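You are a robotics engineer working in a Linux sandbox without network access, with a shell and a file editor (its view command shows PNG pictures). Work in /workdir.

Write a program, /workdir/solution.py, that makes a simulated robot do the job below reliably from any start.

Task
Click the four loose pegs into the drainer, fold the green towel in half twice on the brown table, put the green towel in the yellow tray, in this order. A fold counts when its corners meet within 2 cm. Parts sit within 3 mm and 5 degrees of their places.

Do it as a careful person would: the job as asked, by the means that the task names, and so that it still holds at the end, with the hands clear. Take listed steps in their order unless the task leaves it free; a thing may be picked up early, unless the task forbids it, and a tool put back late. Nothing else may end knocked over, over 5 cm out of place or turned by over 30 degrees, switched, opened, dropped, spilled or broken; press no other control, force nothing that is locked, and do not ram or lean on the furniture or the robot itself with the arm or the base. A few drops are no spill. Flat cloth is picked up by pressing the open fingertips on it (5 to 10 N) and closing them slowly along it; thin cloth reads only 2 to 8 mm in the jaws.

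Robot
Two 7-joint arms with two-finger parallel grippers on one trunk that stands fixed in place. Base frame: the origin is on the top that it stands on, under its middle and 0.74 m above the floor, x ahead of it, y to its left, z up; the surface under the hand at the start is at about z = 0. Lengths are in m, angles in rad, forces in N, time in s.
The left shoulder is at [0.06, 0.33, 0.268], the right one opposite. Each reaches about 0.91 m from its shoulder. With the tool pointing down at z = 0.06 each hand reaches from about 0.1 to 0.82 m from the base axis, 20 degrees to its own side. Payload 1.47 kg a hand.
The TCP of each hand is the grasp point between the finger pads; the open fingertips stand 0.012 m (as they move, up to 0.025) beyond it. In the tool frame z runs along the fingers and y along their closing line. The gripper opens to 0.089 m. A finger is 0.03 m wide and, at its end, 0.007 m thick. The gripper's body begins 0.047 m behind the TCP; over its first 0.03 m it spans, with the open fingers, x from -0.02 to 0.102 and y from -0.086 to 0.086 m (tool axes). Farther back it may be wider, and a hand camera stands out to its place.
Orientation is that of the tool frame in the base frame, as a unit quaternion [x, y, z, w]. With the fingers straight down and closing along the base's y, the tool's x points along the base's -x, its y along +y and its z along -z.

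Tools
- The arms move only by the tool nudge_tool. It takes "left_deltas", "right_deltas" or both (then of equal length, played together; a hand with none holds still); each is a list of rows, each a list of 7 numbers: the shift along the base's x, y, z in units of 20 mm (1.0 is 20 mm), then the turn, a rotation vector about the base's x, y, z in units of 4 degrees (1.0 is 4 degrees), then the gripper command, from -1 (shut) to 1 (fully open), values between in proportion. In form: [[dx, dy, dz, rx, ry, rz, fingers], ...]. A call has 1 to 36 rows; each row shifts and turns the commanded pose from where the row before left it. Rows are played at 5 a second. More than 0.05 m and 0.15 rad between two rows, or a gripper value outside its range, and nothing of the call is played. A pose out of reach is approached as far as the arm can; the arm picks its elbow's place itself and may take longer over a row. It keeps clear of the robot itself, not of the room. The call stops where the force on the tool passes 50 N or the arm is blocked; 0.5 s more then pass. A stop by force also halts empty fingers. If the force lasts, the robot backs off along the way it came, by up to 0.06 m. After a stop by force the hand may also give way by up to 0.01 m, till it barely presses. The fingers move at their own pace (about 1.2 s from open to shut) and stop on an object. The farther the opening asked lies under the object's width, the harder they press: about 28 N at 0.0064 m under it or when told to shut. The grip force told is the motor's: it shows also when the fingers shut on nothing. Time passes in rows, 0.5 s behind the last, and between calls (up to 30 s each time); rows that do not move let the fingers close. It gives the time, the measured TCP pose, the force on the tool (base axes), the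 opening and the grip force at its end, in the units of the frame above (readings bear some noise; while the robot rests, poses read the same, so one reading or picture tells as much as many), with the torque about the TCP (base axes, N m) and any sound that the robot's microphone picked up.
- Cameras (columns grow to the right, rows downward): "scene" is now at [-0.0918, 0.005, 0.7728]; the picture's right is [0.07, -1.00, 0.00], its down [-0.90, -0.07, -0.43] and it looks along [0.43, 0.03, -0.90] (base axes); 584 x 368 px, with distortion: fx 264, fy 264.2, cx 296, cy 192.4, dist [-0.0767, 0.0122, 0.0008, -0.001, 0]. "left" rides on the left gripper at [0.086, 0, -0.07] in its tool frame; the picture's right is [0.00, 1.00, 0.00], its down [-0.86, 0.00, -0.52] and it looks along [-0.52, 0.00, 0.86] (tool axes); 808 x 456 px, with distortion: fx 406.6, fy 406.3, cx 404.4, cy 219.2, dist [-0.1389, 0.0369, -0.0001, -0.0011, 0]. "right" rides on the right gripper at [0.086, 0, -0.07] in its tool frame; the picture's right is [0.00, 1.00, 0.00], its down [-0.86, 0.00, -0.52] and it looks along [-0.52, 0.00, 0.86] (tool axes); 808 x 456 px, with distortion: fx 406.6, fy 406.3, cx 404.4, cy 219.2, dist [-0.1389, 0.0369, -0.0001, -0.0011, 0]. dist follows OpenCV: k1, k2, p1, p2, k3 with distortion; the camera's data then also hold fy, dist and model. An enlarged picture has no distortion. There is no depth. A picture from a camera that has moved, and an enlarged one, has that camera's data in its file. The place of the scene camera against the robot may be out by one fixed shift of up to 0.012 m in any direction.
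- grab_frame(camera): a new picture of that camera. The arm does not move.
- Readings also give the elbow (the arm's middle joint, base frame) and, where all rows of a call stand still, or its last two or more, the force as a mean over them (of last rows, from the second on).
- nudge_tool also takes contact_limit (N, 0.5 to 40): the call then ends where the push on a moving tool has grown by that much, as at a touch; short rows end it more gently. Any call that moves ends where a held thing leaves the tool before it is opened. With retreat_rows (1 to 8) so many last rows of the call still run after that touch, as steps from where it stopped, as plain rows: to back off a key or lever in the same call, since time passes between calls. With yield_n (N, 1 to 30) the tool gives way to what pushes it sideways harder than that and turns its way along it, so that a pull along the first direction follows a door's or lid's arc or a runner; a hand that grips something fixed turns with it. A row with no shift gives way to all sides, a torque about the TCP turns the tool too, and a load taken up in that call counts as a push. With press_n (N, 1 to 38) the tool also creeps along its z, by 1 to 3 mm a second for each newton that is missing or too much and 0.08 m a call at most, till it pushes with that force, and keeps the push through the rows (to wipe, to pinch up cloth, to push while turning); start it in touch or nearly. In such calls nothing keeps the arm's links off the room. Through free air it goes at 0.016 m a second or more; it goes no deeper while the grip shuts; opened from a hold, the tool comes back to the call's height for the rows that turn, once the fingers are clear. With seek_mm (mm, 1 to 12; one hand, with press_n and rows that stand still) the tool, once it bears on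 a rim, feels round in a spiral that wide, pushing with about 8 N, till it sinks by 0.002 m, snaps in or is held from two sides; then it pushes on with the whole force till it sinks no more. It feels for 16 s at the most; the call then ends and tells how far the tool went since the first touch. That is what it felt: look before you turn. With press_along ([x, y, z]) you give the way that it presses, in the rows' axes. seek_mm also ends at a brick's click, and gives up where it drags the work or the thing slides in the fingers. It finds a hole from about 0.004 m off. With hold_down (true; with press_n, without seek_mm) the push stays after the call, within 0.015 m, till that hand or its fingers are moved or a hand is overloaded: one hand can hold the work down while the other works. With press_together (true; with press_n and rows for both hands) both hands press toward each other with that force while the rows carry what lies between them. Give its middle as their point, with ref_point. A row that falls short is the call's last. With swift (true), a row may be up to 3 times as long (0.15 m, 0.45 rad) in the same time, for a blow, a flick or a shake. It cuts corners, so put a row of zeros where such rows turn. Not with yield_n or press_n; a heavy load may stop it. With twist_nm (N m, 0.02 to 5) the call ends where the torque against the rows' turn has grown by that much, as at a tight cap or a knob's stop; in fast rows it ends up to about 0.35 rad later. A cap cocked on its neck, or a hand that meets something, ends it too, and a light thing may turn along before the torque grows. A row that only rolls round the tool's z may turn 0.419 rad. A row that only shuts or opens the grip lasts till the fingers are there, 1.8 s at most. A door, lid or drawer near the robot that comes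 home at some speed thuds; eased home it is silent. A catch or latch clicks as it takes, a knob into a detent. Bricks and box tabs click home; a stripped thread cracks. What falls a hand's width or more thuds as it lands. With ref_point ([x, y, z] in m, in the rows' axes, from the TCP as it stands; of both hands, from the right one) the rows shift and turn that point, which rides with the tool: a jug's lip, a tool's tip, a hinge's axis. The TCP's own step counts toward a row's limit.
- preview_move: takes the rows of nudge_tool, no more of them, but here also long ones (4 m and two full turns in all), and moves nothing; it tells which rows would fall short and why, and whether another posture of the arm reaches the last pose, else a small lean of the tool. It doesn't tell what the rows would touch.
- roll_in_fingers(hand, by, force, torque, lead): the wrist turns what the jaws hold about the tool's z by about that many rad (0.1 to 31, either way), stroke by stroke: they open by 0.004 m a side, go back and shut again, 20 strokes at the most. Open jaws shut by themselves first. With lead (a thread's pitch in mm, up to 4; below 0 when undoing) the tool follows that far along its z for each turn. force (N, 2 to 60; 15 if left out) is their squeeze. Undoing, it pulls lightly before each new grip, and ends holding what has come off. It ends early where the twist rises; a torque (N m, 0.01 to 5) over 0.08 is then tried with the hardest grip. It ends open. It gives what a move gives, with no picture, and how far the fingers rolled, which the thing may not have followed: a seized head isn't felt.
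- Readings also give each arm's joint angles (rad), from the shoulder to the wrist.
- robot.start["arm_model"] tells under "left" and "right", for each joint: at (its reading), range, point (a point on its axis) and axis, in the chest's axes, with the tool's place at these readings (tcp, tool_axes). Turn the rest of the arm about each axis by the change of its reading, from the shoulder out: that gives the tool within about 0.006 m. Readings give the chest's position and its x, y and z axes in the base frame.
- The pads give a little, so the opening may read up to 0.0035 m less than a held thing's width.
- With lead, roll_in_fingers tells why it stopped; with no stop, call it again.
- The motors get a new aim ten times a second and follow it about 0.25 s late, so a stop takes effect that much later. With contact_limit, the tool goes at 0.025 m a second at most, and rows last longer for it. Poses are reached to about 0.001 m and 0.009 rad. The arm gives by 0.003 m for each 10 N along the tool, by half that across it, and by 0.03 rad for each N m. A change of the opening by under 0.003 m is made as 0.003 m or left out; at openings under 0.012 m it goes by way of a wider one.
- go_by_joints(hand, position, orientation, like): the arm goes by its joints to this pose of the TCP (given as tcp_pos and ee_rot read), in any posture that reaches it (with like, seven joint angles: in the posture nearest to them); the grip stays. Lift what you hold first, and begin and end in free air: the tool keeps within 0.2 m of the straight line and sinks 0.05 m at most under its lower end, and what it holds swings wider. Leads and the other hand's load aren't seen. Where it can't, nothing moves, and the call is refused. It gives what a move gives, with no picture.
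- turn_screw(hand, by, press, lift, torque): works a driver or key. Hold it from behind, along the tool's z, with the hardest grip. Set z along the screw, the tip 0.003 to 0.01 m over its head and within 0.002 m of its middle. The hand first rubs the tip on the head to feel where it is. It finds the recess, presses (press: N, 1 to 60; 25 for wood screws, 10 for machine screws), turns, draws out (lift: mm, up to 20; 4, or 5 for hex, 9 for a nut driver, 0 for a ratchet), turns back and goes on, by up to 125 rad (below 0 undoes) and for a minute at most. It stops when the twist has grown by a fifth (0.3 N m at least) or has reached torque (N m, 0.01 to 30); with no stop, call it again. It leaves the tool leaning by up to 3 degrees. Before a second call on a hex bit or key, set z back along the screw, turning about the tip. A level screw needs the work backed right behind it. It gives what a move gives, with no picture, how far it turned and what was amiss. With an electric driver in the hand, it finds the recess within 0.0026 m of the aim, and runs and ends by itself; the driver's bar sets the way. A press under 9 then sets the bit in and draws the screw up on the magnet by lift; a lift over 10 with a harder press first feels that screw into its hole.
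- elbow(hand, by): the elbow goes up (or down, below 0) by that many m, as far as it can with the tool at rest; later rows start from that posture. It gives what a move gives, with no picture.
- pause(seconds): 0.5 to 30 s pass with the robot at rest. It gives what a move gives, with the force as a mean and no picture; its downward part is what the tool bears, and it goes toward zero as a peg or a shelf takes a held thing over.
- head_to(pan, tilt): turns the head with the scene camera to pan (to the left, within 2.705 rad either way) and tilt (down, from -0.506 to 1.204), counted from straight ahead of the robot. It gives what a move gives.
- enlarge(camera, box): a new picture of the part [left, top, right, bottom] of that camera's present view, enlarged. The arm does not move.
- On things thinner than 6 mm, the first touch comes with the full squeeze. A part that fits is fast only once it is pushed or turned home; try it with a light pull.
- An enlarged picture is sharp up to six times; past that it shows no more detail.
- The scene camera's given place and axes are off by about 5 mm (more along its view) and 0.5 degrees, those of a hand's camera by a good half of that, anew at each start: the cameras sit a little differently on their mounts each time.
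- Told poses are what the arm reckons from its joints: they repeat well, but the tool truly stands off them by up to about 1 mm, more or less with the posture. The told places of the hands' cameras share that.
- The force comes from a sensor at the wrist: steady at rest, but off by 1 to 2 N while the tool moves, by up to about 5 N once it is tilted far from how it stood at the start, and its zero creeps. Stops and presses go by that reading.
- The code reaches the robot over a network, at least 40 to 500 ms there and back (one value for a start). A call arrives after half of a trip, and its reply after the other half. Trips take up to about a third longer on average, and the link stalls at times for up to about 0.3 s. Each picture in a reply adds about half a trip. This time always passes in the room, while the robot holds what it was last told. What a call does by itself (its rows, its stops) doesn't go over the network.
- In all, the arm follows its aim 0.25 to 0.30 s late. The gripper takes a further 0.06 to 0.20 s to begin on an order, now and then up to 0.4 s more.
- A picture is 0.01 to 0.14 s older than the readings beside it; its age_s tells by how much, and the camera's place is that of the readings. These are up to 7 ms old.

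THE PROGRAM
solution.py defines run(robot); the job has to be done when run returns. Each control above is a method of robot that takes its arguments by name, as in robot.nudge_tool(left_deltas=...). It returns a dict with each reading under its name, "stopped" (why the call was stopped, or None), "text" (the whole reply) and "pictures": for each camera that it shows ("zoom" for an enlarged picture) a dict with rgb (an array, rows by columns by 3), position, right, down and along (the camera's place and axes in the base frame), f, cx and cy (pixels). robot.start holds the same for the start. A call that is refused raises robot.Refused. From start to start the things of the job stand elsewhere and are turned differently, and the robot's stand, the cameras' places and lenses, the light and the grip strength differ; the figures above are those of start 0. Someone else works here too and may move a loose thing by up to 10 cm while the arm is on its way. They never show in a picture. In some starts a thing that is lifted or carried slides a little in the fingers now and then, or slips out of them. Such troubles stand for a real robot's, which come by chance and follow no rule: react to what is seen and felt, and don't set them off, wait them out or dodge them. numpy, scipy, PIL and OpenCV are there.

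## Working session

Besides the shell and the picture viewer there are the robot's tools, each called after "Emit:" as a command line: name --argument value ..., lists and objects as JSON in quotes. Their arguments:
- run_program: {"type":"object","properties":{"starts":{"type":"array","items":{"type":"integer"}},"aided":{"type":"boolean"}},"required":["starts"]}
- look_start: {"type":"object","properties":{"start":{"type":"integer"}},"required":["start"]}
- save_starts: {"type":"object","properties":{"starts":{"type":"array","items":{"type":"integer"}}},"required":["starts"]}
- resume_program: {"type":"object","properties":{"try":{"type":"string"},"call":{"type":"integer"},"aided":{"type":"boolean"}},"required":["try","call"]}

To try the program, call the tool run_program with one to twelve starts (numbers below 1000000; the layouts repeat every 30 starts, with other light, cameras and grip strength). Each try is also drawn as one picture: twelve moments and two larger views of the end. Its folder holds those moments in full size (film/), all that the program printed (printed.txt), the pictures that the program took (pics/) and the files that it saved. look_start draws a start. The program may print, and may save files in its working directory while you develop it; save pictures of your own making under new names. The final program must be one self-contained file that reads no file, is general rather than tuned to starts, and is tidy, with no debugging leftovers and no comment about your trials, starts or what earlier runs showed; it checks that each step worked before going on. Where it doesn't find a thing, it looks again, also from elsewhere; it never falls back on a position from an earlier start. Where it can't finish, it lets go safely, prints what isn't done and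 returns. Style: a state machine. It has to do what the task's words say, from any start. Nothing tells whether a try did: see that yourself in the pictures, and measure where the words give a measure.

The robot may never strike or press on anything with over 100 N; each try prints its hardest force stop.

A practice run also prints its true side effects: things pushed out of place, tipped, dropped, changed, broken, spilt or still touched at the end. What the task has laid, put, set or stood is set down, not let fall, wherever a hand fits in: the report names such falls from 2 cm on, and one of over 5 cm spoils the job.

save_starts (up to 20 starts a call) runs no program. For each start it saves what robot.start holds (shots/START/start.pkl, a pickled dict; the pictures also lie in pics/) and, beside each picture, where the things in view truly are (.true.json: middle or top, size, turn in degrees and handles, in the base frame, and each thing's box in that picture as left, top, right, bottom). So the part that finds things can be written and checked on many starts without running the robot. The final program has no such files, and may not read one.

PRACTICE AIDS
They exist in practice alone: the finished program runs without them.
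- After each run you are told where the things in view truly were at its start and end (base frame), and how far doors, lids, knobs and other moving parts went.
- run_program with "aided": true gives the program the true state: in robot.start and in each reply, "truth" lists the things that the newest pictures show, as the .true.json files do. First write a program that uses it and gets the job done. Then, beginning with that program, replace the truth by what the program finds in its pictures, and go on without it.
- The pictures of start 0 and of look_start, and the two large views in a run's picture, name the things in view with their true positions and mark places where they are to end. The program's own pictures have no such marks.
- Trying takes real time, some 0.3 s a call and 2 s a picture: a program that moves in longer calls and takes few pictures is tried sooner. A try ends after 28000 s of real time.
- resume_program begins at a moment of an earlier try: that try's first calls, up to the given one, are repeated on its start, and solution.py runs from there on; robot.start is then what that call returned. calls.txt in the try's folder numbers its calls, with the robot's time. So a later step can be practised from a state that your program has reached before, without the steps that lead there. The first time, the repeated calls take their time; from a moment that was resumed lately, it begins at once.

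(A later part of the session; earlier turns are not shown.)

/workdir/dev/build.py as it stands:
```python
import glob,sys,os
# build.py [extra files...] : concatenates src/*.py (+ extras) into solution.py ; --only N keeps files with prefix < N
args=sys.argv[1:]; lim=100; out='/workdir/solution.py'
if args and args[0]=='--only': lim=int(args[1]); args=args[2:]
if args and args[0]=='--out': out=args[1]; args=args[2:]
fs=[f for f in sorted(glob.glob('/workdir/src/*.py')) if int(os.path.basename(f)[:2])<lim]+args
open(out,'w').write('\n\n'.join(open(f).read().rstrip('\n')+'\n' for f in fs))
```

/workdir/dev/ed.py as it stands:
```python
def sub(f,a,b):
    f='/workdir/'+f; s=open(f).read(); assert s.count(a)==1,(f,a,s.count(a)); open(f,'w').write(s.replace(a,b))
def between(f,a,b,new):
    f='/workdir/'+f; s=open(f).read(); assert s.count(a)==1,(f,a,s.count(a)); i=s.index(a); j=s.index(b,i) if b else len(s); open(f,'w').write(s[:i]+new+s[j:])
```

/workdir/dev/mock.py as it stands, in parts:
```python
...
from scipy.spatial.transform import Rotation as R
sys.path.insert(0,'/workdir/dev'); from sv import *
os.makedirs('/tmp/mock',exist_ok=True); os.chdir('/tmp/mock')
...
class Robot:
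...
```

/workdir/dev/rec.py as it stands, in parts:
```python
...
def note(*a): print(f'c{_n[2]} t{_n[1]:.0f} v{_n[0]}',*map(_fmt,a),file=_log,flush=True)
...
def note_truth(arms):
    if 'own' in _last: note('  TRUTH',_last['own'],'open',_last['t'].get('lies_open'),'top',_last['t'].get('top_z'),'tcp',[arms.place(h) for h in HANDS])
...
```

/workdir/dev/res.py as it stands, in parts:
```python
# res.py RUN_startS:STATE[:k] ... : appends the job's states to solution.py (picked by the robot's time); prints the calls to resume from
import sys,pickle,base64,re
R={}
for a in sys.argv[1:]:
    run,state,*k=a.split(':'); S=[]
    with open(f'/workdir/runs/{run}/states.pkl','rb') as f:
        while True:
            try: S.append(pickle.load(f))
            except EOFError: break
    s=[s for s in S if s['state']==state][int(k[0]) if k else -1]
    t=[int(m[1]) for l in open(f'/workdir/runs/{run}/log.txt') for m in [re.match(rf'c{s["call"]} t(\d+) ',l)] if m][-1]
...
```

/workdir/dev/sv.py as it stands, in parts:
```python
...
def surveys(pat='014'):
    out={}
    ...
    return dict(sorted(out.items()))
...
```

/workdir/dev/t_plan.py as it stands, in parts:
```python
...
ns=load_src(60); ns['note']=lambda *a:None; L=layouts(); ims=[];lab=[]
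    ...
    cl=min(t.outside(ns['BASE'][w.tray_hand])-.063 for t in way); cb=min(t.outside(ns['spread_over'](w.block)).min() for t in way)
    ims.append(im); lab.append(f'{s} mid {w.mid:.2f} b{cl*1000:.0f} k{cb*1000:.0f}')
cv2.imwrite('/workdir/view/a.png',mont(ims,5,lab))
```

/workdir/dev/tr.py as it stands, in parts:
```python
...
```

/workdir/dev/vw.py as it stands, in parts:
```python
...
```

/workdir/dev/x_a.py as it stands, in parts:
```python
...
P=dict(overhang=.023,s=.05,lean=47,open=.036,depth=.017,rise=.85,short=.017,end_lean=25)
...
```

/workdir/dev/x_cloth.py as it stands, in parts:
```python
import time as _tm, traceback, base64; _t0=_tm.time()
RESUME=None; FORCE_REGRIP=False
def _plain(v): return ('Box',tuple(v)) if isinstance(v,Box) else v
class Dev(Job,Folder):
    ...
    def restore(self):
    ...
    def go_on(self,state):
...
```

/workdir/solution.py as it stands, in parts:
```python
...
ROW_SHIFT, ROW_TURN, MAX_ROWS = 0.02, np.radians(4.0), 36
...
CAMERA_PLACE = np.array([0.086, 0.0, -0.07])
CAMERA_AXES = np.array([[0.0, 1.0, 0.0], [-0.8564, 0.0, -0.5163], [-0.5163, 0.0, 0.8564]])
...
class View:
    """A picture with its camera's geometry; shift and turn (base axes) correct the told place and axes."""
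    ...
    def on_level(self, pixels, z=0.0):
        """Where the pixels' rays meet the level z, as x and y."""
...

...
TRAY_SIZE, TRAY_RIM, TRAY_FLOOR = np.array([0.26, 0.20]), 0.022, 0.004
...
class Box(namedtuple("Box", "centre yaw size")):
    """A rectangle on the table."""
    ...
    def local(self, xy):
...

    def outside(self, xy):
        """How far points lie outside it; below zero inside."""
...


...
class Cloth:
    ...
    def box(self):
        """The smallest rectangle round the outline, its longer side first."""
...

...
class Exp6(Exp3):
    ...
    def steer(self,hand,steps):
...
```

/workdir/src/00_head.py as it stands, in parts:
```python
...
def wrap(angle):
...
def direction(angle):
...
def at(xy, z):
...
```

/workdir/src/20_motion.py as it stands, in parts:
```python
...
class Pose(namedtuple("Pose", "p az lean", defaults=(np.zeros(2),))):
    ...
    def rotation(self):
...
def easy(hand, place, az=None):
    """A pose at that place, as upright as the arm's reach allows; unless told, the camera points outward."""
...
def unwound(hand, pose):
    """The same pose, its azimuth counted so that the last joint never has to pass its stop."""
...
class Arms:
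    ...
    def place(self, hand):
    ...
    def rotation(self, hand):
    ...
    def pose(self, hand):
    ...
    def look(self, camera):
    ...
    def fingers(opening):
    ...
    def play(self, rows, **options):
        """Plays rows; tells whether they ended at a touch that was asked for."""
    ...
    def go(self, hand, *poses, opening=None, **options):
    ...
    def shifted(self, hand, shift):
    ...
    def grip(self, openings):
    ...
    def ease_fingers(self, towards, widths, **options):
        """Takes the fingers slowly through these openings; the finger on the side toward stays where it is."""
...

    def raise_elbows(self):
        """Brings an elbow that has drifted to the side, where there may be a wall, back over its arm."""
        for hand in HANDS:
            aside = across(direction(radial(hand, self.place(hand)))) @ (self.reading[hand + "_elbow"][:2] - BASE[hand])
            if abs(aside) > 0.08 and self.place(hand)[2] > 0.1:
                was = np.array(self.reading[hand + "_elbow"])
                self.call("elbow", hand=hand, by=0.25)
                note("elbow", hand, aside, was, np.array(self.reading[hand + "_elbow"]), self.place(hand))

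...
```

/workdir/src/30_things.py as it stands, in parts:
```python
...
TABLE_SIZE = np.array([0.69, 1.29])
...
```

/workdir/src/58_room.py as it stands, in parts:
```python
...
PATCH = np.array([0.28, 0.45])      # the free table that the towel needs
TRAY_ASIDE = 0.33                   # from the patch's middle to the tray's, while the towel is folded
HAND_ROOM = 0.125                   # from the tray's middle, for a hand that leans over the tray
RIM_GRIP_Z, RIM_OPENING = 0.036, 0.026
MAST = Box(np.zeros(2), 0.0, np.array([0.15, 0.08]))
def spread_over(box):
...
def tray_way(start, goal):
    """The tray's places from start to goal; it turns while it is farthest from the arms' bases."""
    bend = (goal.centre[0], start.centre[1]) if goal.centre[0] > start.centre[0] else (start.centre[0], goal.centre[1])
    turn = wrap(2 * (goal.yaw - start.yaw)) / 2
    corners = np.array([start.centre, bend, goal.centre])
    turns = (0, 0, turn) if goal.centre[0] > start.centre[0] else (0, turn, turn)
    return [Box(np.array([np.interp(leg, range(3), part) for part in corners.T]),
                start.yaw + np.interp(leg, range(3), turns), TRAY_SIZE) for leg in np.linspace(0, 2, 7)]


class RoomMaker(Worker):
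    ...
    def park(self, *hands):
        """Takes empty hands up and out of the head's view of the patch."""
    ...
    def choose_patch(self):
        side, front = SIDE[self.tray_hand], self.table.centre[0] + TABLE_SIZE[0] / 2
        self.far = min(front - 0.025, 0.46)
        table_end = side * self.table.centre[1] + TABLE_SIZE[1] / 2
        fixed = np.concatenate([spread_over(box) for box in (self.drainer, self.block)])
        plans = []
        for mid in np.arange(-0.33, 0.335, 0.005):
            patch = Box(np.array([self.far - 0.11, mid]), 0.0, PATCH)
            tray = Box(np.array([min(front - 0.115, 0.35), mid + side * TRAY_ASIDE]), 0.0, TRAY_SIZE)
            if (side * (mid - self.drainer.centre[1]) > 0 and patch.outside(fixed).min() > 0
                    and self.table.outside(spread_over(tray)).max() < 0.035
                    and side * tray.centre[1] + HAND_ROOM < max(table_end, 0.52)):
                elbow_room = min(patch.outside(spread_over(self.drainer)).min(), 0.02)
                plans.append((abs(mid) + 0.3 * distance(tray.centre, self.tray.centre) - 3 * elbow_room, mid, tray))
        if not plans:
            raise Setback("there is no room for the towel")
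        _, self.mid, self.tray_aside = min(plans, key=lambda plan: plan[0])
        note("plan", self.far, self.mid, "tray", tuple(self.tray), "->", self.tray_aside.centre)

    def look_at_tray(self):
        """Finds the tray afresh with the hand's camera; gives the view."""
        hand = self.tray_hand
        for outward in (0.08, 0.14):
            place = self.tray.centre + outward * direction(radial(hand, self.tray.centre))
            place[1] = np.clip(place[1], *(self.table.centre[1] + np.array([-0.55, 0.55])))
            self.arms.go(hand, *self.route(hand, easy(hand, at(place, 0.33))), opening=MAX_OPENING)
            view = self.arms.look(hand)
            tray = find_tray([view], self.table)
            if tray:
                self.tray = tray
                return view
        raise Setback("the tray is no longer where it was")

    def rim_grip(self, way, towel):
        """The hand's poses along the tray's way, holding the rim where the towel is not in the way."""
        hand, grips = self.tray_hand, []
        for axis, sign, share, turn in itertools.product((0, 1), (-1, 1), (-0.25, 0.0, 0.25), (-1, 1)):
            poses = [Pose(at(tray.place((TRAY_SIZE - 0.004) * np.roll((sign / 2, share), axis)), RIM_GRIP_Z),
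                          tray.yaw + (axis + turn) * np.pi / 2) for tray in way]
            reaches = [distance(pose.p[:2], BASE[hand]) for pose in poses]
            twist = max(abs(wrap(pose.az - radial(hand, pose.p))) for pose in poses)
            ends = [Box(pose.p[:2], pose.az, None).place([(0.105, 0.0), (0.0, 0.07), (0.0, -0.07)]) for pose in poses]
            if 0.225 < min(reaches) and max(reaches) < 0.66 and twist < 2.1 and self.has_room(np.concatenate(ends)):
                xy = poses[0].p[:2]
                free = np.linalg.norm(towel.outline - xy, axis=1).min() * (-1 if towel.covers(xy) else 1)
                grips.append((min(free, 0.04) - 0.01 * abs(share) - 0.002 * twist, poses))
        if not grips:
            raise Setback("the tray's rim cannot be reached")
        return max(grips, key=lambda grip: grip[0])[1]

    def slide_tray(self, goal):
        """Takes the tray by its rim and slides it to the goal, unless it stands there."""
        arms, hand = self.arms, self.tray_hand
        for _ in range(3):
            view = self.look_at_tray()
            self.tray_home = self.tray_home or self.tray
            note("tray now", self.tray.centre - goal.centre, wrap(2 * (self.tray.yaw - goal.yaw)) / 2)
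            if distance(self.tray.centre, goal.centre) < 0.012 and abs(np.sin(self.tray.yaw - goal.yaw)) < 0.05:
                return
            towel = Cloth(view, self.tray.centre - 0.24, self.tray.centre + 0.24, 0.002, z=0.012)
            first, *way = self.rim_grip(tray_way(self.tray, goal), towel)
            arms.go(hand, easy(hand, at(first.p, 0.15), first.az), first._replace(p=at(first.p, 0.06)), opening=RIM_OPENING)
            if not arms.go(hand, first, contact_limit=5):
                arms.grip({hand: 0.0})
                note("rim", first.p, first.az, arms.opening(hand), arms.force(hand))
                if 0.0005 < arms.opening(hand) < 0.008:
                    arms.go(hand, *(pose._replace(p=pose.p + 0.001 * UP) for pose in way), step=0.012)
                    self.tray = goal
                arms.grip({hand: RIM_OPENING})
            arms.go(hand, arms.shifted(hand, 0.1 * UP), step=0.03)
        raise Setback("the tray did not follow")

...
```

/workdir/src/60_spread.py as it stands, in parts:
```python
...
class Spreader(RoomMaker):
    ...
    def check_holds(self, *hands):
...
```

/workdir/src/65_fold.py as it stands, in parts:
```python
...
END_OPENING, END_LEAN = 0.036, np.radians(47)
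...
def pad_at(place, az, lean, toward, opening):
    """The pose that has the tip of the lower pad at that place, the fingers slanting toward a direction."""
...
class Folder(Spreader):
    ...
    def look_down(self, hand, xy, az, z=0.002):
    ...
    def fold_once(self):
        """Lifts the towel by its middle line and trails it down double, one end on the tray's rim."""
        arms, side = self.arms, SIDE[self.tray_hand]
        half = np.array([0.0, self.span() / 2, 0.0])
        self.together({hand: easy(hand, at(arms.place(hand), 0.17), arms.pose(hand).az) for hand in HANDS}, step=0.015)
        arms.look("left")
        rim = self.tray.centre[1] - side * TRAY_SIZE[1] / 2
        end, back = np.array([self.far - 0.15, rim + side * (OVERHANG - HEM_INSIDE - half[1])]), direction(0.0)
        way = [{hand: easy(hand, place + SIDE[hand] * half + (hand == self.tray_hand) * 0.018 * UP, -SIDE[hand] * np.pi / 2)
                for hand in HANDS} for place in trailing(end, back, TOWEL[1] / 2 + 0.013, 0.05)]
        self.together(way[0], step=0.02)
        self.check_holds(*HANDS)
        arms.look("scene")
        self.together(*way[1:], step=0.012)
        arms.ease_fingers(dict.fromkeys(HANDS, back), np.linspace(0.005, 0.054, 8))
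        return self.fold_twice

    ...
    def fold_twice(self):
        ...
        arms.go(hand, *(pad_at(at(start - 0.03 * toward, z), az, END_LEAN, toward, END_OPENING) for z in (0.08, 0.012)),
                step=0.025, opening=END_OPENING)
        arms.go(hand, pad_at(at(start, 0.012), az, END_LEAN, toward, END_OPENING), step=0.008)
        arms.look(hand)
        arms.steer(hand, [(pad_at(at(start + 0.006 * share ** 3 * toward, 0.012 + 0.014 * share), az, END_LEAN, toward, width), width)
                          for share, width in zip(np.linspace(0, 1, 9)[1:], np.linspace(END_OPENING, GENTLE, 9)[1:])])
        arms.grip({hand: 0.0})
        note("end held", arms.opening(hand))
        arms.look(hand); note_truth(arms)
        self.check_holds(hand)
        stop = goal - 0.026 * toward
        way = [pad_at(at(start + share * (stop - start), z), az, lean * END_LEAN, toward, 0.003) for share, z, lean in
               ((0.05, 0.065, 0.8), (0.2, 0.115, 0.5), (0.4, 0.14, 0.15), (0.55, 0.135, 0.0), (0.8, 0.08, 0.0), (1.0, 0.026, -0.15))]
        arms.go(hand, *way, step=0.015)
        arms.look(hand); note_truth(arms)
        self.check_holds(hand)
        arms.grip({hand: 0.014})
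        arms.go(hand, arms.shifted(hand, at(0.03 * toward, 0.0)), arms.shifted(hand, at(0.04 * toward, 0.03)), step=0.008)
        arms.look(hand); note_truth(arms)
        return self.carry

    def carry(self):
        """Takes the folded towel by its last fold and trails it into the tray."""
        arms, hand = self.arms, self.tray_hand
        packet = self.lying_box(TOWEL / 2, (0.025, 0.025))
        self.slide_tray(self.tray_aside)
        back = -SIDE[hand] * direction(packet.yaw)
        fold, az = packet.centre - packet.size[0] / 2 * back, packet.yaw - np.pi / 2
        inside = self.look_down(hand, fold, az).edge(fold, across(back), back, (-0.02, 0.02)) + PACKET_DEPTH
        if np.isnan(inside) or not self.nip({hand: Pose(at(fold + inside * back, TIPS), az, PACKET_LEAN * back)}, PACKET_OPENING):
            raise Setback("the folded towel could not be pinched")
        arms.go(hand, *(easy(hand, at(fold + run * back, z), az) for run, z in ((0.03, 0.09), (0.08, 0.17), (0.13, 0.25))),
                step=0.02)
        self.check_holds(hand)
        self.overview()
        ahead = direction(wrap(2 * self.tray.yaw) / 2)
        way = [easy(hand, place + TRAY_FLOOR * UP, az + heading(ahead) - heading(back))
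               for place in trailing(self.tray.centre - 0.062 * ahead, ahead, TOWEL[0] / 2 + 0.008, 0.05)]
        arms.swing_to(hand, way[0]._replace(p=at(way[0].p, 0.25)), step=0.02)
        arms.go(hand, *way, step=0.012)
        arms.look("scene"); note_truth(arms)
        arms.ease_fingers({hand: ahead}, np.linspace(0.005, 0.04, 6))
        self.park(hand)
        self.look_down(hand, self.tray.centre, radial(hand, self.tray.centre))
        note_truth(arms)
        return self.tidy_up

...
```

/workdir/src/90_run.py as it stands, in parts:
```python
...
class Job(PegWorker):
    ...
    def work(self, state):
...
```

```bash
cd /workdir; python - <<'EOF'
import sys; sys.path.insert(0,'/workdir/dev')
from ed import *
sub('src/20_motion.py','''    def raise_elbows(self):''','''    def steer(self, hand, steps):
        """Plays one row for each pair of a pose and an opening."""
        poses = [self.pose(hand)] + [unwound(hand, pose) for pose, _ in steps]
        turns = [self.rotation(hand)] + [pose.rotation() for pose in poses[1:]]
        self.asked[hand] = steps[-1][1]
        with contextlib.suppress(Slipped):
            self.play({hand: [[*((b.p - a.p) / ROW_SHIFT), *((s * r.inv()).as_rotvec() / ROW_TURN), self.fingers(opening)]
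                              for a, b, r, s, (_, opening) in zip(poses, poses[1:], turns, turns[1:], steps)]})

    def raise_elbows(self):''')
EOF
cat > dev/mock3.py <<'EOF'
# dry run with a drawn flat towel / strip / packet: catches plain bugs in the fold states
import sys,os,pickle,runpy,numpy as np,cv2
src=open('/workdir/dev/mock.py').read().split('runpy.run_path')[0]; sys.argv=sys.argv[:1]+['25']; exec(src)
SV=surveys()[min(surveys())] if SV is None else SV
g=runpy.run_path('/workdir/solution.py'); globals().update({k:g[k] for k in('Box','View','CAMERA_AXES','CAMERA_PLACE','TRAY_SIZE')})
W=dict(towel=Box(np.array([.30,0.]),np.pi/2+.03,np.array([.375,.265])),tray=Box(np.array([.345,.33]),0.,TRAY_SIZE))
def render(p):
    v=View(p); px=np.stack(np.meshgrid(np.arange(v.size[0]),np.arange(v.size[1])),-1); im=np.zeros(v.rgb.shape,np.uint8)+np.uint8((170,125,85))
    im[W['tray'].outside(v.on_level(px,.022))<0]=(215,195,50); xy=v.on_level(px,.002); t=W['towel']; m=t.outside(xy)<0; im[m]=(50,130,80)
    im[m&(((t.local(xy)[...,1]+t.size[1]/2-.0025)%.065)<.009)]=(200,205,195); return dict(p,rgb=im)
class R2(Robot):
    def grab_frame(s,camera):
        p=dict(Robot.grab_frame(s,camera)['pictures'][camera])
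        if camera!='scene':
            r=R.from_quat(s.r[camera+'_ee_rot']); p['position']=s.r[camera+'_tcp_pos']+r.apply(CAMERA_PLACE); p['right'],p['down'],p['along']=r.apply(CAMERA_AXES)
        return dict(pictures={camera:render(p)})
j=g['Dev'](R2()); j.table=Box(np.array([.115,0.]),0.,g['TABLE_SIZE']); j.tray=W['tray']; j.drainer=Box(np.array([.175,-.3]),0.,g['PLATE_SIZE']); j.block=Box(np.array([.38,-.35]),0.,g['BLOCK_SIZE']); j.head_view=j.arms.look('scene')
st=j.make_room
for k in range(8):
    print(st.__name__)
    if st.__name__=='fold_twice': W['towel']=Box(np.array([.35,.058]),np.pi/2,np.array([.375,.135]))
    if st.__name__=='carry': W['towel']=Box(np.array([.35,-.03]),np.pi/2,np.array([.19,.135]))
    st=st()
    if st is None: break
W['towel']=Box(np.array([.30,0.]),np.pi/2+.4,np.array([.375,.265]))
for st in (j.take_corner,j.take_tail,j.open_up,j.take_ear,j.put_down):
    try: print(st.__name__,st().__name__)
    except g['Setback'] as e: print(st.__name__,e)
print(open('log.txt').read()[-4500:])
EOF
python dev/build.py dev/rec.py dev/x_cloth.py; python dev/mock3.py; cd dev; python t_hem.py 029 | tail -1
```

```text
make_room
size_up
fold_once
fold_twice
carry
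tidy_up
take_corner take_tail
take_tail open_up
open_up size_up
take_ear open_up
put_down size_up
c1 t0 v1 plan 0.435 0.005 tray ([0.345,0.33] 0 [0.26,0.2]) -> [0.345,0.335]
c4 t0 v2 tray now [0.,-0.005] 0
c6 t0 v3 edge ([0.4338,0.0039] 1.597 [0.3814,0.3766])
c8 t0 v4 tray now [0.,-0.005] 0
c10 t0 v5 end left [0.4244,0.1944] stripe 0.1345 depth 0.264
c12 t0 v6 end right [0.4354,-0.1868] stripe 0.134 depth 0.264
c24 t0 v6 nipped (left right) (0.012 0.012 0.007 0.007 0.007 0.007) w (0.002 0.002) ([0.2949,0.1713,0.016] [0.3049,-0.1715,0.016])
c30 t0 v7 elbow right 0.09382 [0.025,-0.2409,0.5501] [0.025,-0.2409,0.5501] [0.3049,-0.1715,0.17]
c35 t0 v8 elbow right 0.09474 [0.025,-0.2409,0.5501] [0.025,-0.2409,0.5501] [0.453,-0.1059,0.187]
c46 t0 v9 box ([0.3515,0.057] 1.571 [0.378,0.141])
c48 t0 v10 strip end left [0.3645,-0.1265]
c53 t0 v11 strip end left [0.3685,0.2405]
c53 t0 v11 overhang 0.0105
c58 t0 v12 end held 0.002
c75 t0 v16 box ([0.3515,-0.0292] 1.571 [0.1965,0.141])
c77 t0 v17 tray now [0.,-0.005] 0
c84 t0 v18 nipped (left) (0.012 0.007 0.007) w (0.002) ([0.3515,0.0325,0.016])
c105 t0 v22 tray now [0.,0.] 0
c111 t0 v25 corner left ([0.106,0.12] -0.3492 1.753) ([0.1614,0.1276] -1.171 True) 
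c116 t0 v25 nipped (left) (0.012 0.007 0.007) w (0.002) ([0.1614,0.1276,0.016])
c118 t0 v25 elbow right 0.08292 [0.025,-0.2409,0.5501] [0.025,-0.2409,0.5501] [0.36,-0.375,0.26]
c124 t0 v27 corner right ([0.251,-0.2235] 1.16 1.666) ([0.2952,-0.1882] 1.974 True) 
c133 t0 v27 nipped (right) (0.012 0.007 0.007) w (0.002) ([0.2952,-0.1882,0.016])
c136 t0 v27 elbow right 0.09377 [0.025,-0.2409,0.5501] [0.025,-0.2409,0.5501] [0.375,-0.125,0.33]
c138 t0 v27 stretch 0.42 (0.002 0.002) {left:True right:True}
c140 t0 v28 elbow right 0.09573 [0.025,-0.2409,0.5501] [0.025,-0.2409,0.5501] [0.375,-0.205,0.33]
c143 t0 v28 elbow right 0.09524 [0.025,-0.2409,0.5501] [0.025,-0.2409,0.5501] [0.52,-0.201,0.275]
c147 t0 v29 far edge ([0.4239,0.0522] 1.97 [0.3813,0.3809]) -0.01114
c151 t0 v30 ear ([0.35,0.225] -1.994 1.764) ([0.304,0.1896] -1.148 True) 0.8335 
c151 t0 v30 ear ([0.251,-0.2235] 1.14 1.89) ([0.2949,-0.1903] 1.985 True) 0.2897 
c151 t0 v30 ear ([0.494,-0.1185] 2.836 2.075) ([0.4397,-0.1294] 1.947 True) 0.04963 
c151 t0 v30 ear ([0.125,0.1305] -0.5456 2.143) ([0.1612,0.1288] -1.158 True) 0.985 
c154 t0 v31 corner left ([0.349,0.224] -1.967 1.638) ([0.3051,0.1883] -1.161 True) 
c159 t0 v31 nipped (left) (0.012 0.007 0.007) w (0.002) ([0.3051,0.1883,0.016])
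c165 t0 v31 elbow right 0.08292 [0.025,-0.2409,0.5501] [0.025,-0.2409,0.5501] [0.36,-0.375,0.26]

bad,good [293, 120]
```

```bash
cd /workdir; cat > dev/x_b.py <<'EOF'
FORCE_REGRIP=True
def run(robot):
    j=Dev(robot); j.restore(); j.choose_patch(); j.go_on(j.size_up)
EOF
python dev/build.py dev/rec.py dev/x_cloth.py dev/x_b.py; python dev/res.py 032_start145:fold_once
```

```text
032_start145 call 240 t 401
```

Emit:
resume_program --try "032_start145" --call 240 --aided true

```text
start 145: the program ran to its end; ended at 621 s after 103 calls; force stops 0; side effects: none; picture: runs/049_start145/film.png
truly, at the start (base frame, m): drainer peg middle [0.409, -0.459, 0.061], turned 93.0 degrees; drainer peg middle [0.359, -0.461, 0.061], turned 93.0 degrees; drainer peg middle [0.407, -0.409, 0.061], turned 93.0 degrees; drainer peg middle [0.357, -0.411, 0.061], turned 93.0 degrees; green towel middle [0.281, -0.208, 0.022], its own corners [[0.377, -0.173, 0.001], [0.276, -0.16, 0.001], [0.162, -0.212, 0.001], [0.24, -0.176, 0.03]], 17% lying open; brown table top [0.165, -0.17, 0.0], turned -90.0 degrees; yellow tray top [0.226, 0.142, 0.004], turned -94.0 degrees; peg block middle [0.383, -0.435, 0.01], turned 93.0 degrees; glassware drainer middle [0.225, -0.455, 0.064], turned 90.0 degrees; yellow tray middle [0.226, 0.142, 0.011], turned 86.0 degrees
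truly, at the end (base frame, m): drainer peg middle [0.225, -0.484, 0.073], turned 59.0 degrees; drainer peg middle [0.281, -0.426, 0.073], turned 92.0 degrees; drainer peg middle [0.281, -0.484, 0.073], turned 71.0 degrees; drainer peg middle [0.224, -0.426, 0.073], turned 77.0 degrees; green towel middle [0.218, 0.13, 0.012], its own corners [[0.328, 0.184, 0.005], [0.244, 0.147, 0.005], [0.297, 0.185, 0.014], [0.309, 0.177, 0.02]], 27% lying open; brown table top [0.165, -0.17, 0.0], turned -90.0 degrees; yellow tray top [0.228, 0.143, 0.004], turned -94.0 degrees; peg block middle [0.383, -0.434, 0.01], turned 93.0 degrees; glassware drainer middle [0.225, -0.455, 0.064], turned 90.0 degrees; yellow tray middle [0.228, 0.143, 0.011], turned 86.0 degrees
```

```bash
cd /workdir; python dev/tr.py 049; cd dev; python vw.py 4 400 049_start145:3-28
```

```text
049_start145
  v1 plan 0.46 2.776e-16 tray ([0.332,0.34] 3.062 [0.26,0.2]) -> [0.35,0.33]
  c242 t402 v1 state size_up 8
  v2   T (178 -178 13) (440 -180 1) (440 197 1) (172 177 20)
  v2 edge ([0.4504,0.0151] 1.578 [0.3811,0.3735])
  v3 tray now [-0.018,0.009] -0.07981
  v3 rim [0.3242,0.2413,0.036] 6.203 0.0026 [-0.1,-0.7,-0.2]
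  v4 tray now [0.,0.003] -0.01
  v5 end left [0.4382,0.2055] stripe 0.1285 depth 0.266
  v6 end right [0.4406,-0.1755] stripe 0.129 depth 0.264
  v6 nipped (left right) (0.0254 0.0258 0.0026 0.0053 0.0076 0.0043) w (0.0023 0.0023) ([0.3876,0.182,0.0261] [0.3887,-0.1621,0.0266])
  c265 t447 v6 state open_up 109
  v6 stretch 0.3538 (0.0023 0.0023) {left:True right:True}
  v8   T (455 -190 1) (289 -188 3) (289 184 3) (458 183 1)
  v8 far edge ([0.4619,0.0063] 1.574 [0.3675,0.3615]) 0.00191
  c272 t462 v8 state size_up 181
  v9   T (455 -190 1) (286 -187 4) (284 185 7) (458 183 1)
  v9 edge ([0.4638,0.0012] 1.577 [0.3827,0.3765])
  v10 tray now [0.,0.003] -0.01
  v11 end left [0.4527,0.1925] stripe 0.1365 depth 0.216
  v12 end right [0.4549,-0.1902] stripe 0.14 depth 0.22
  v12 nipped (left right) (0.0256 0.0255 0.0073 0.0073 0.0076 0.0069) w (0.0026 0.0023) ([0.321,0.1717,0.0264] [0.3195,-0.1746,0.0268])
  c288 t499 v12 state fold_once 279
  c294 t513 v14 state fold_twice 326
  v15   T2 0-1 (7 -1 0) 3-2 (6 0 0) z (1 1 22 22) at (430 -120) (428 247)
  v15 box ([0.3704,0.0714] 1.553 [0.3829,0.1444])
  v16 strip end left [0.3744,-0.1177]
  v17 strip end left [0.3734,0.2461]
  v17 overhang 0.013
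  v18 end held 0.0026
  v19   T2 0-1 (7 -1 0) 3-2 (6 0 -2) z (1 1 34 32) at (430 -120) (428 242)
  v20   T4 (4 -11 1) (-3 -11 1) (-5 12 39) (3 11 36) 3D 45 xy 25 top 46 at (426 -106)
  v21   T4 (6 -3 1) (-2 -3 1) (-4 4 16) (0 2 16) 3D 19 xy 12 top 25 at (424 -114)
  c311 t548 v21 state carry 403
  v22   T4 (6 -3 1) (-2 -3 1) (-4 4 16) (0 2 16) 3D 19 xy 12 top 25 at (424 -114)
  v22 box ([0.3715,-0.0209] 1.6 [0.1927,0.144])
  v23 tray now [0.,0.003] -0.01
  v24 nipped (left) (0.0256 0.0089 0.0069) w (0.0043) ([0.371,0.0368,0.0277])
  v25   T4 (19 10 53) (-6 27 47) (-4 -21 82) (-8 -17 68) 3D 59 xy 48 top 247 at (417 -45)
  v26   T (448 379 5) (366 336 5) (416 378 12) (430 371 20)
  v27   T (448 380 5) (367 336 5) (417 378 13) (430 371 20)
  c331 t596 v27 state tidy_up 541
  v28 tray now [0.123,0.188] 0.06981
  v28 rim [0.415,0.4294,0.036] -0.01 0.0026 [0.,-0.9,0.1]
  v29 tray now [0.002,0.001] -4.441e-16
  v30   T (328 184 5) (244 147 5) (297 185 14) (309 177 20)
```

View /workdir/view/a.png

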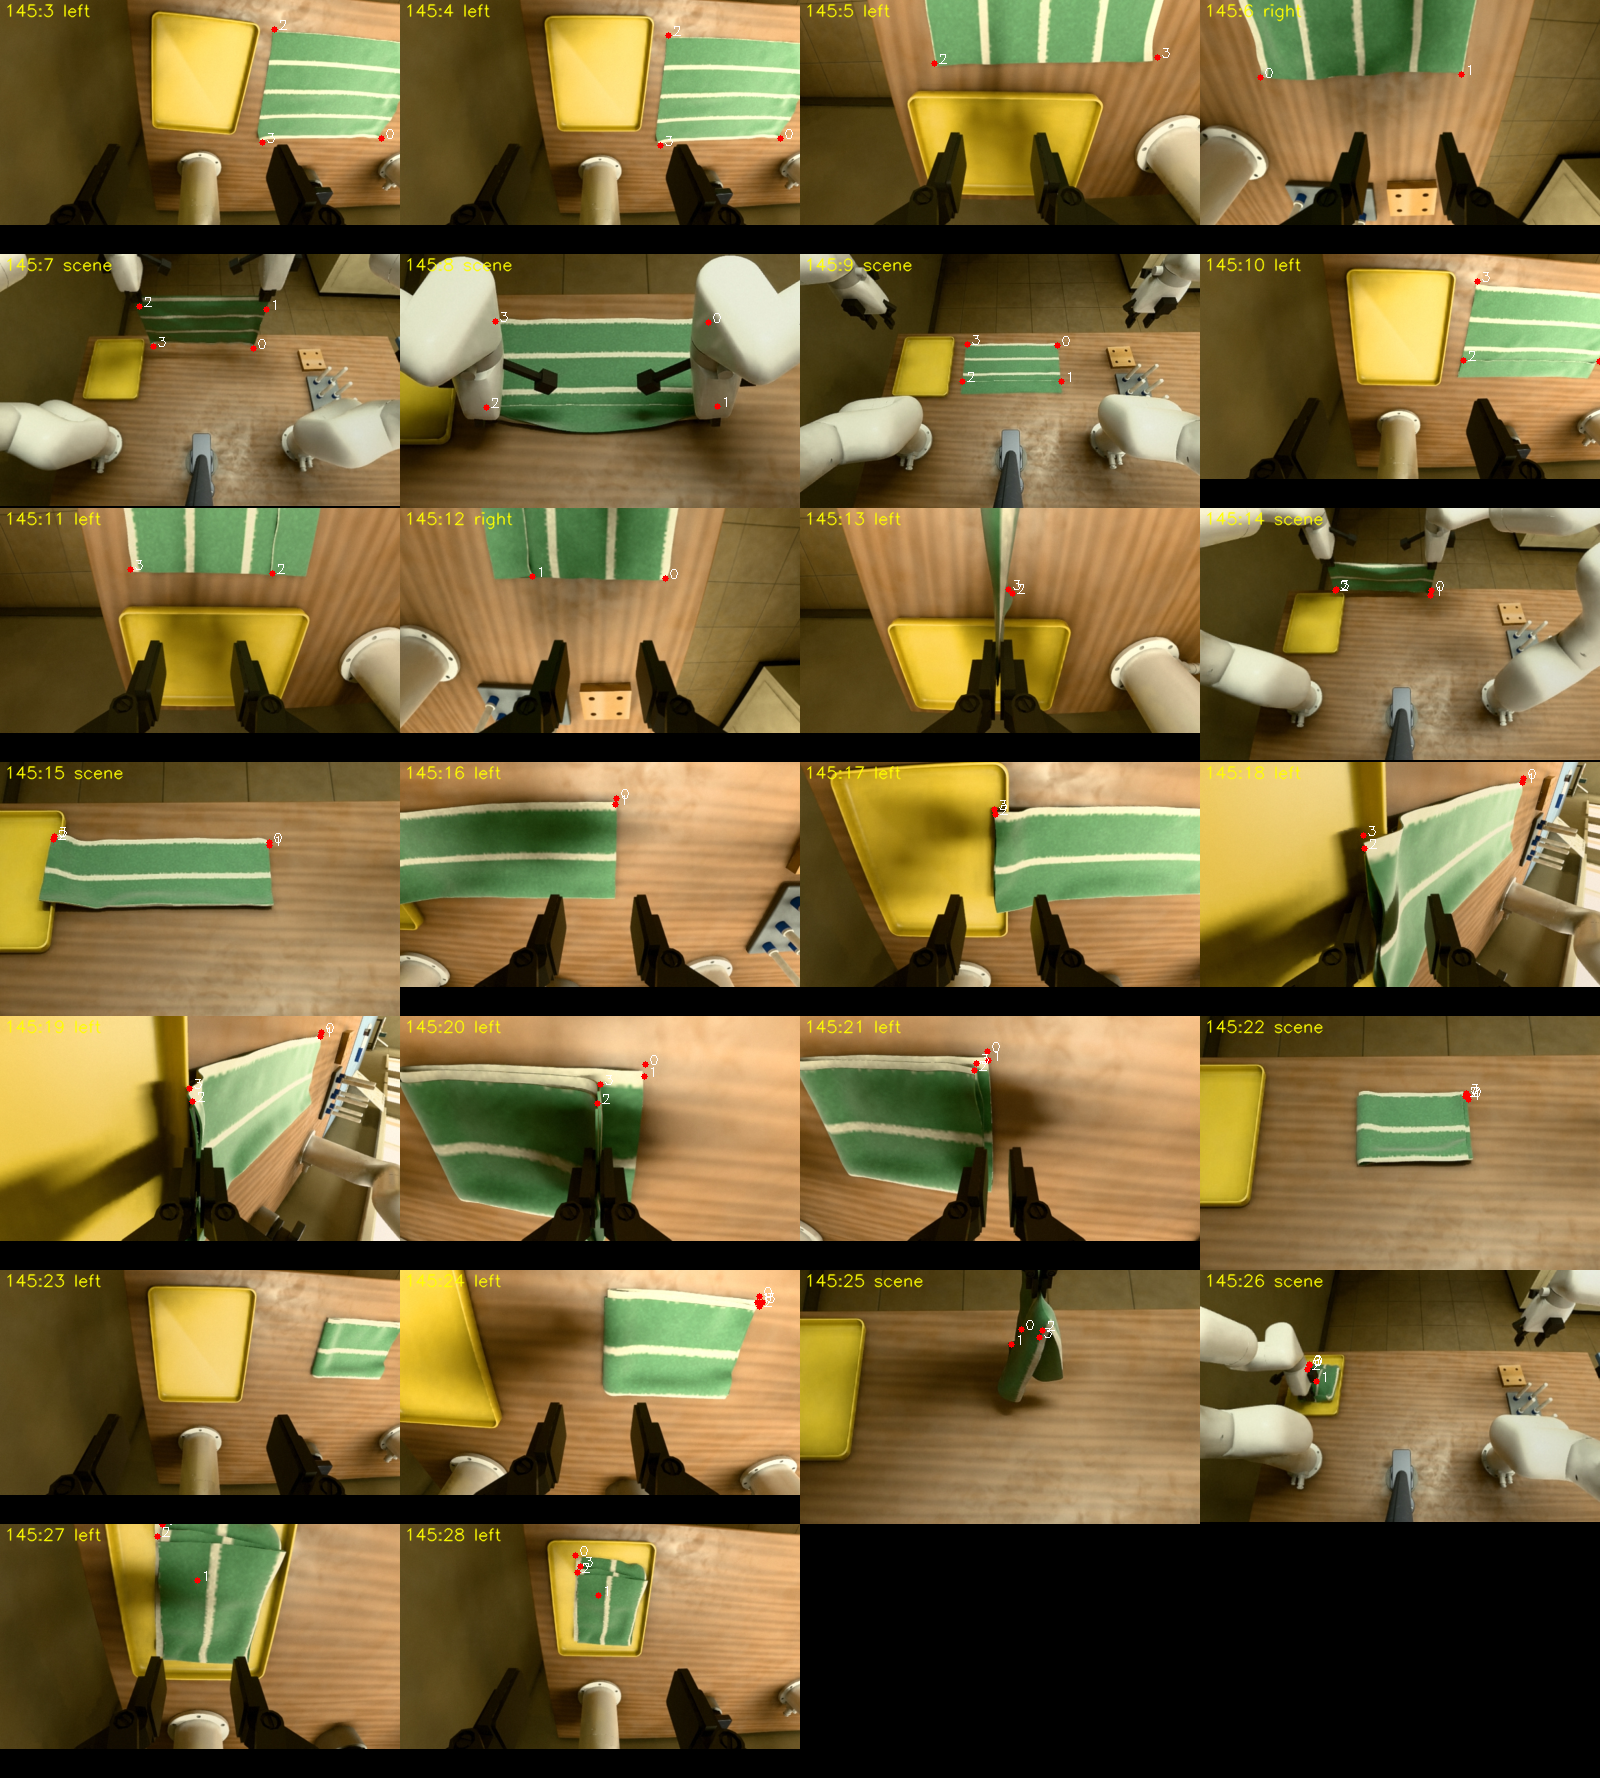

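```bash
cd /workdir
python - <<'EOF'
import sys; sys.path.insert(0,'/workdir/dev')
from ed import *
f='src/58_room.py'
between(f,'TRAY_ASIDE =','RIM_GRIP_Z,','''TRAY_ASIDE = 0.36                   # from the patch's middle to the tray's, which then lies lengthwise beside it
''')
sub(f,'''    turn = wrap(2 * (goal.yaw - start.yaw)) / 2
    corners = np.array([start.centre, bend, goal.centre])
    turns = (0, 0, turn) if goal.centre[0] > start.centre[0] else (0, turn, turn)
    return [Box(np.array([np.interp(leg, range(3), part) for part in corners.T]),
                start.yaw + np.interp(leg, range(3), turns), TRAY_SIZE) for leg in np.linspace(0, 2, 7)]
''','''    stops = np.array([(*start.centre, start.yaw), (*bend, min(start, goal, key=lambda box: box.centre[0]).yaw),
                      (*goal.centre, goal.yaw)])
    places = np.array([np.interp(np.linspace(0, 2, 13), range(3), part) for part in stops.T]).T
    return [Box(place[:2], place[2], TRAY_SIZE) for place in places]


def turned_like(box, other):
    """The same rectangle, its yaw counted within a quarter turn of another's."""
    return box._replace(yaw=other.yaw + wrap(2 * (box.yaw - other.yaw)) / 2)
''')
sub(f,'''            tray = Box(np.array([min(front - 0.115, 0.35), mid + side * TRAY_ASIDE]), 0.0, TRAY_SIZE)
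            if (side * (mid - self.drainer.centre[1]) > 0 and patch.outside(fixed).min() > 0
                    and self.table.outside(spread_over(tray)).max() < 0.035
                    and side * tray.centre[1] + HAND_ROOM < max(table_end, 0.52)):
''','''            tray = turned_like(Box(np.array([self.far - 0.092, mid + side * TRAY_ASIDE]), np.pi / 2, TRAY_SIZE), self.tray)
            if (side * (mid - self.drainer.centre[1]) > 0 and patch.outside(fixed).min() > 0
                    and self.table.outside(spread_over(tray)).max() < 0.005):
''')
sub(f,'''        table_end = side * self.table.centre[1] + TABLE_SIZE[1] / 2
''','')
sub(f,"                self.tray = tray\n","                self.tray = turned_like(tray, self.tray)\n")
sub(f,"abs(np.sin(self.tray.yaw - goal.yaw)) < 0.05","abs(self.tray.yaw - goal.yaw) < 0.06")
sub(f,"wrap(2 * (self.tray.yaw - goal.yaw)) / 2)\n            if","self.tray.yaw - goal.yaw)\n            if")
sub(f,"twist < 2.1","twist < 2.4")
f='src/65_fold.py'
sub(f,"rim = self.tray.centre[1] - side * TRAY_SIZE[1] / 2","rim = self.tray.centre[1] - side * TRAY_SIZE[0] / 2")
between(f,"        stop = goal - 0.026 * toward","        arms.look(hand); note_truth(arms)\n        return self.carry",'''        last = np.radians(P["end_lean"])
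        stop = goal - (0.024 - 0.013 * np.sin(last)) * toward
        way = [pad_at(at(start + share * (stop - start), z), az, lean, toward, 0.003) for share, z, lean in
               ((0.05, 0.065, 0.8 * END_LEAN), (0.2, 0.115, 0.5 * END_LEAN), (0.4, 0.14, 0.0), (0.55, 0.135, -0.3 * last),
                (0.8, 0.08, -0.8 * last), (1.0, 0.012 + 0.013 * np.cos(last), -last))]
        arms.go(hand, *way, step=0.015)
        arms.look(hand); note_truth(arms)
        self.check_holds(hand)
        arms.grip({hand: 0.014})
        arms.go(hand, arms.shifted(hand, at(0.03 * toward, 0.0)), arms.shifted(hand, at(0.04 * toward, 0.03)), step=0.008)
''')
between(f,"        arms.go(hand, *(easy(hand, at(fold + run * back, z), az)","        self.park(hand)\n        self.look_down(hand, self.tray.centre",'''        arms.look(hand); note_truth(arms)
        ahead, lean = direction(self.tray.yaw), np.radians(P["drag_lean"])
        ahead = ahead * np.sign(ahead @ -back)
        places = [(arms.place(hand)[:2] - 0.02 * back, 0.02, 0.5), *((self.tray.centre + run * ahead, z, 1.0) for run, z in
                                                                      ((-0.17, 0.042), (-0.07, 0.042), (0.068, 0.02)))]
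        arms.go(hand, *(pad_at(at(xy, z), az, share * lean, -ahead, 0.004) for xy, z, share in places), step=0.012)
        arms.look(hand); note_truth(arms)
        self.check_holds(hand)
        arms.ease_fingers({hand: -ahead}, np.linspace(0.005, 0.026, 4))
        arms.go(hand, arms.shifted(hand, at(0.008 * ahead, 0.015)), arms.shifted(hand, at(0.02 * ahead, 0.07)), step=0.01)
''')
sub(f,'"""Takes the folded towel by its last fold and trails it into the tray."""','"""Takes the folded towel by its last fold and draws it over the rim into the tray."""')
sub('dev/x_cloth.py',"RESUME=None; FORCE_REGRIP=False","RESUME=None; FORCE_REGRIP=False; P=dict(end_lean=30,drag_lean=35)")
sub('dev/x_cloth.py',"""def run(robot):
    j=Dev(robot);""","""def run(robot):
    rng=np.random.default_rng(int(robot.start['pictures']['scene']['rgb'].sum()) if not RESUME else 0)
    if not RESUME: P.update(end_lean=rng.choice([10,25,40]),drag_lean=rng.choice([0,20,40])); note('P',P)
    j=Dev(robot);""")
sub('dev/t_plan.py',"cl=min(","tw=max(abs(ns['wrap'](p.az-ns['radial'](w.tray_hand,p.p))) for p in g); cl=min(")
sub('dev/t_plan.py'," k{cb*1000:.0f}"," t{tw:.1f}")
sub('dev/t_plan.py',"ims.append(im); lab.append(","print(f'{s}:{w.mid:.2f}/b{cl*1000:.0f}/t{tw:.1f}',end=' '); ims.append(im); lab.append(")
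sub('dev/mock3.py',"tray=Box(np.array([.345,.33]),0.,TRAY_SIZE)","tray=Box(np.array([.345,.365]),np.pi/2,TRAY_SIZE)")
EOF
cd dev; python t_plan.py; cd ..; python dev/build.py dev/rec.py dev/x_cloth.py; python dev/mock3.py | head -12
```

```text
0:0.07/b38/t1.3 1:0.14/b67/t0.9 2:0.05/b78/t1.5 3:-0.01/b102/t0.5 4:-0.20/b72/t0.9 5:0.00/b33/t1.4 6:0.28/b52/t1.0 7:-0.01/b144/t0.4 8:-0.11/b91/t1.4 9:0.13/b40/t0.9 10:0.32/b37/t0.8 11:-0.01/b86/t1.6 12:-0.01/b123/t0.4 13:-0.10/b37/t1.0 14:0.23/b37/t0.9 15:-0.20/b29/t1.1 16:-0.11/b117/t1.2 17:-0.06/b113/t0.5 18:-0.06/b145/t0.5 19:0.00/b70/t0.5 20:-0.10/b27/t1.2 21:0.00/b92/t0.5 22:-0.10/b13/t1.1 23:-0.01/b72/t0.5 24:0.00/b40/t1.3 25:-0.01/b27/t2.1 26:-0.10/b32/t1.0 27:0.30/b53/t1.3 28:-0.01/b98/t1.6 29:-0.10/b5/t1.1 make_room
size_up
fold_once
fold_twice
carry
tidy_up
take_corner take_tail
take_tail open_up
open_up size_up
take_ear open_up
put_down size_up
c1 t0 v1 plan 0.435 0.005 tray ([0.345,0.365] 1.571 [0.26,0.2]) -> [0.343,0.365]
```

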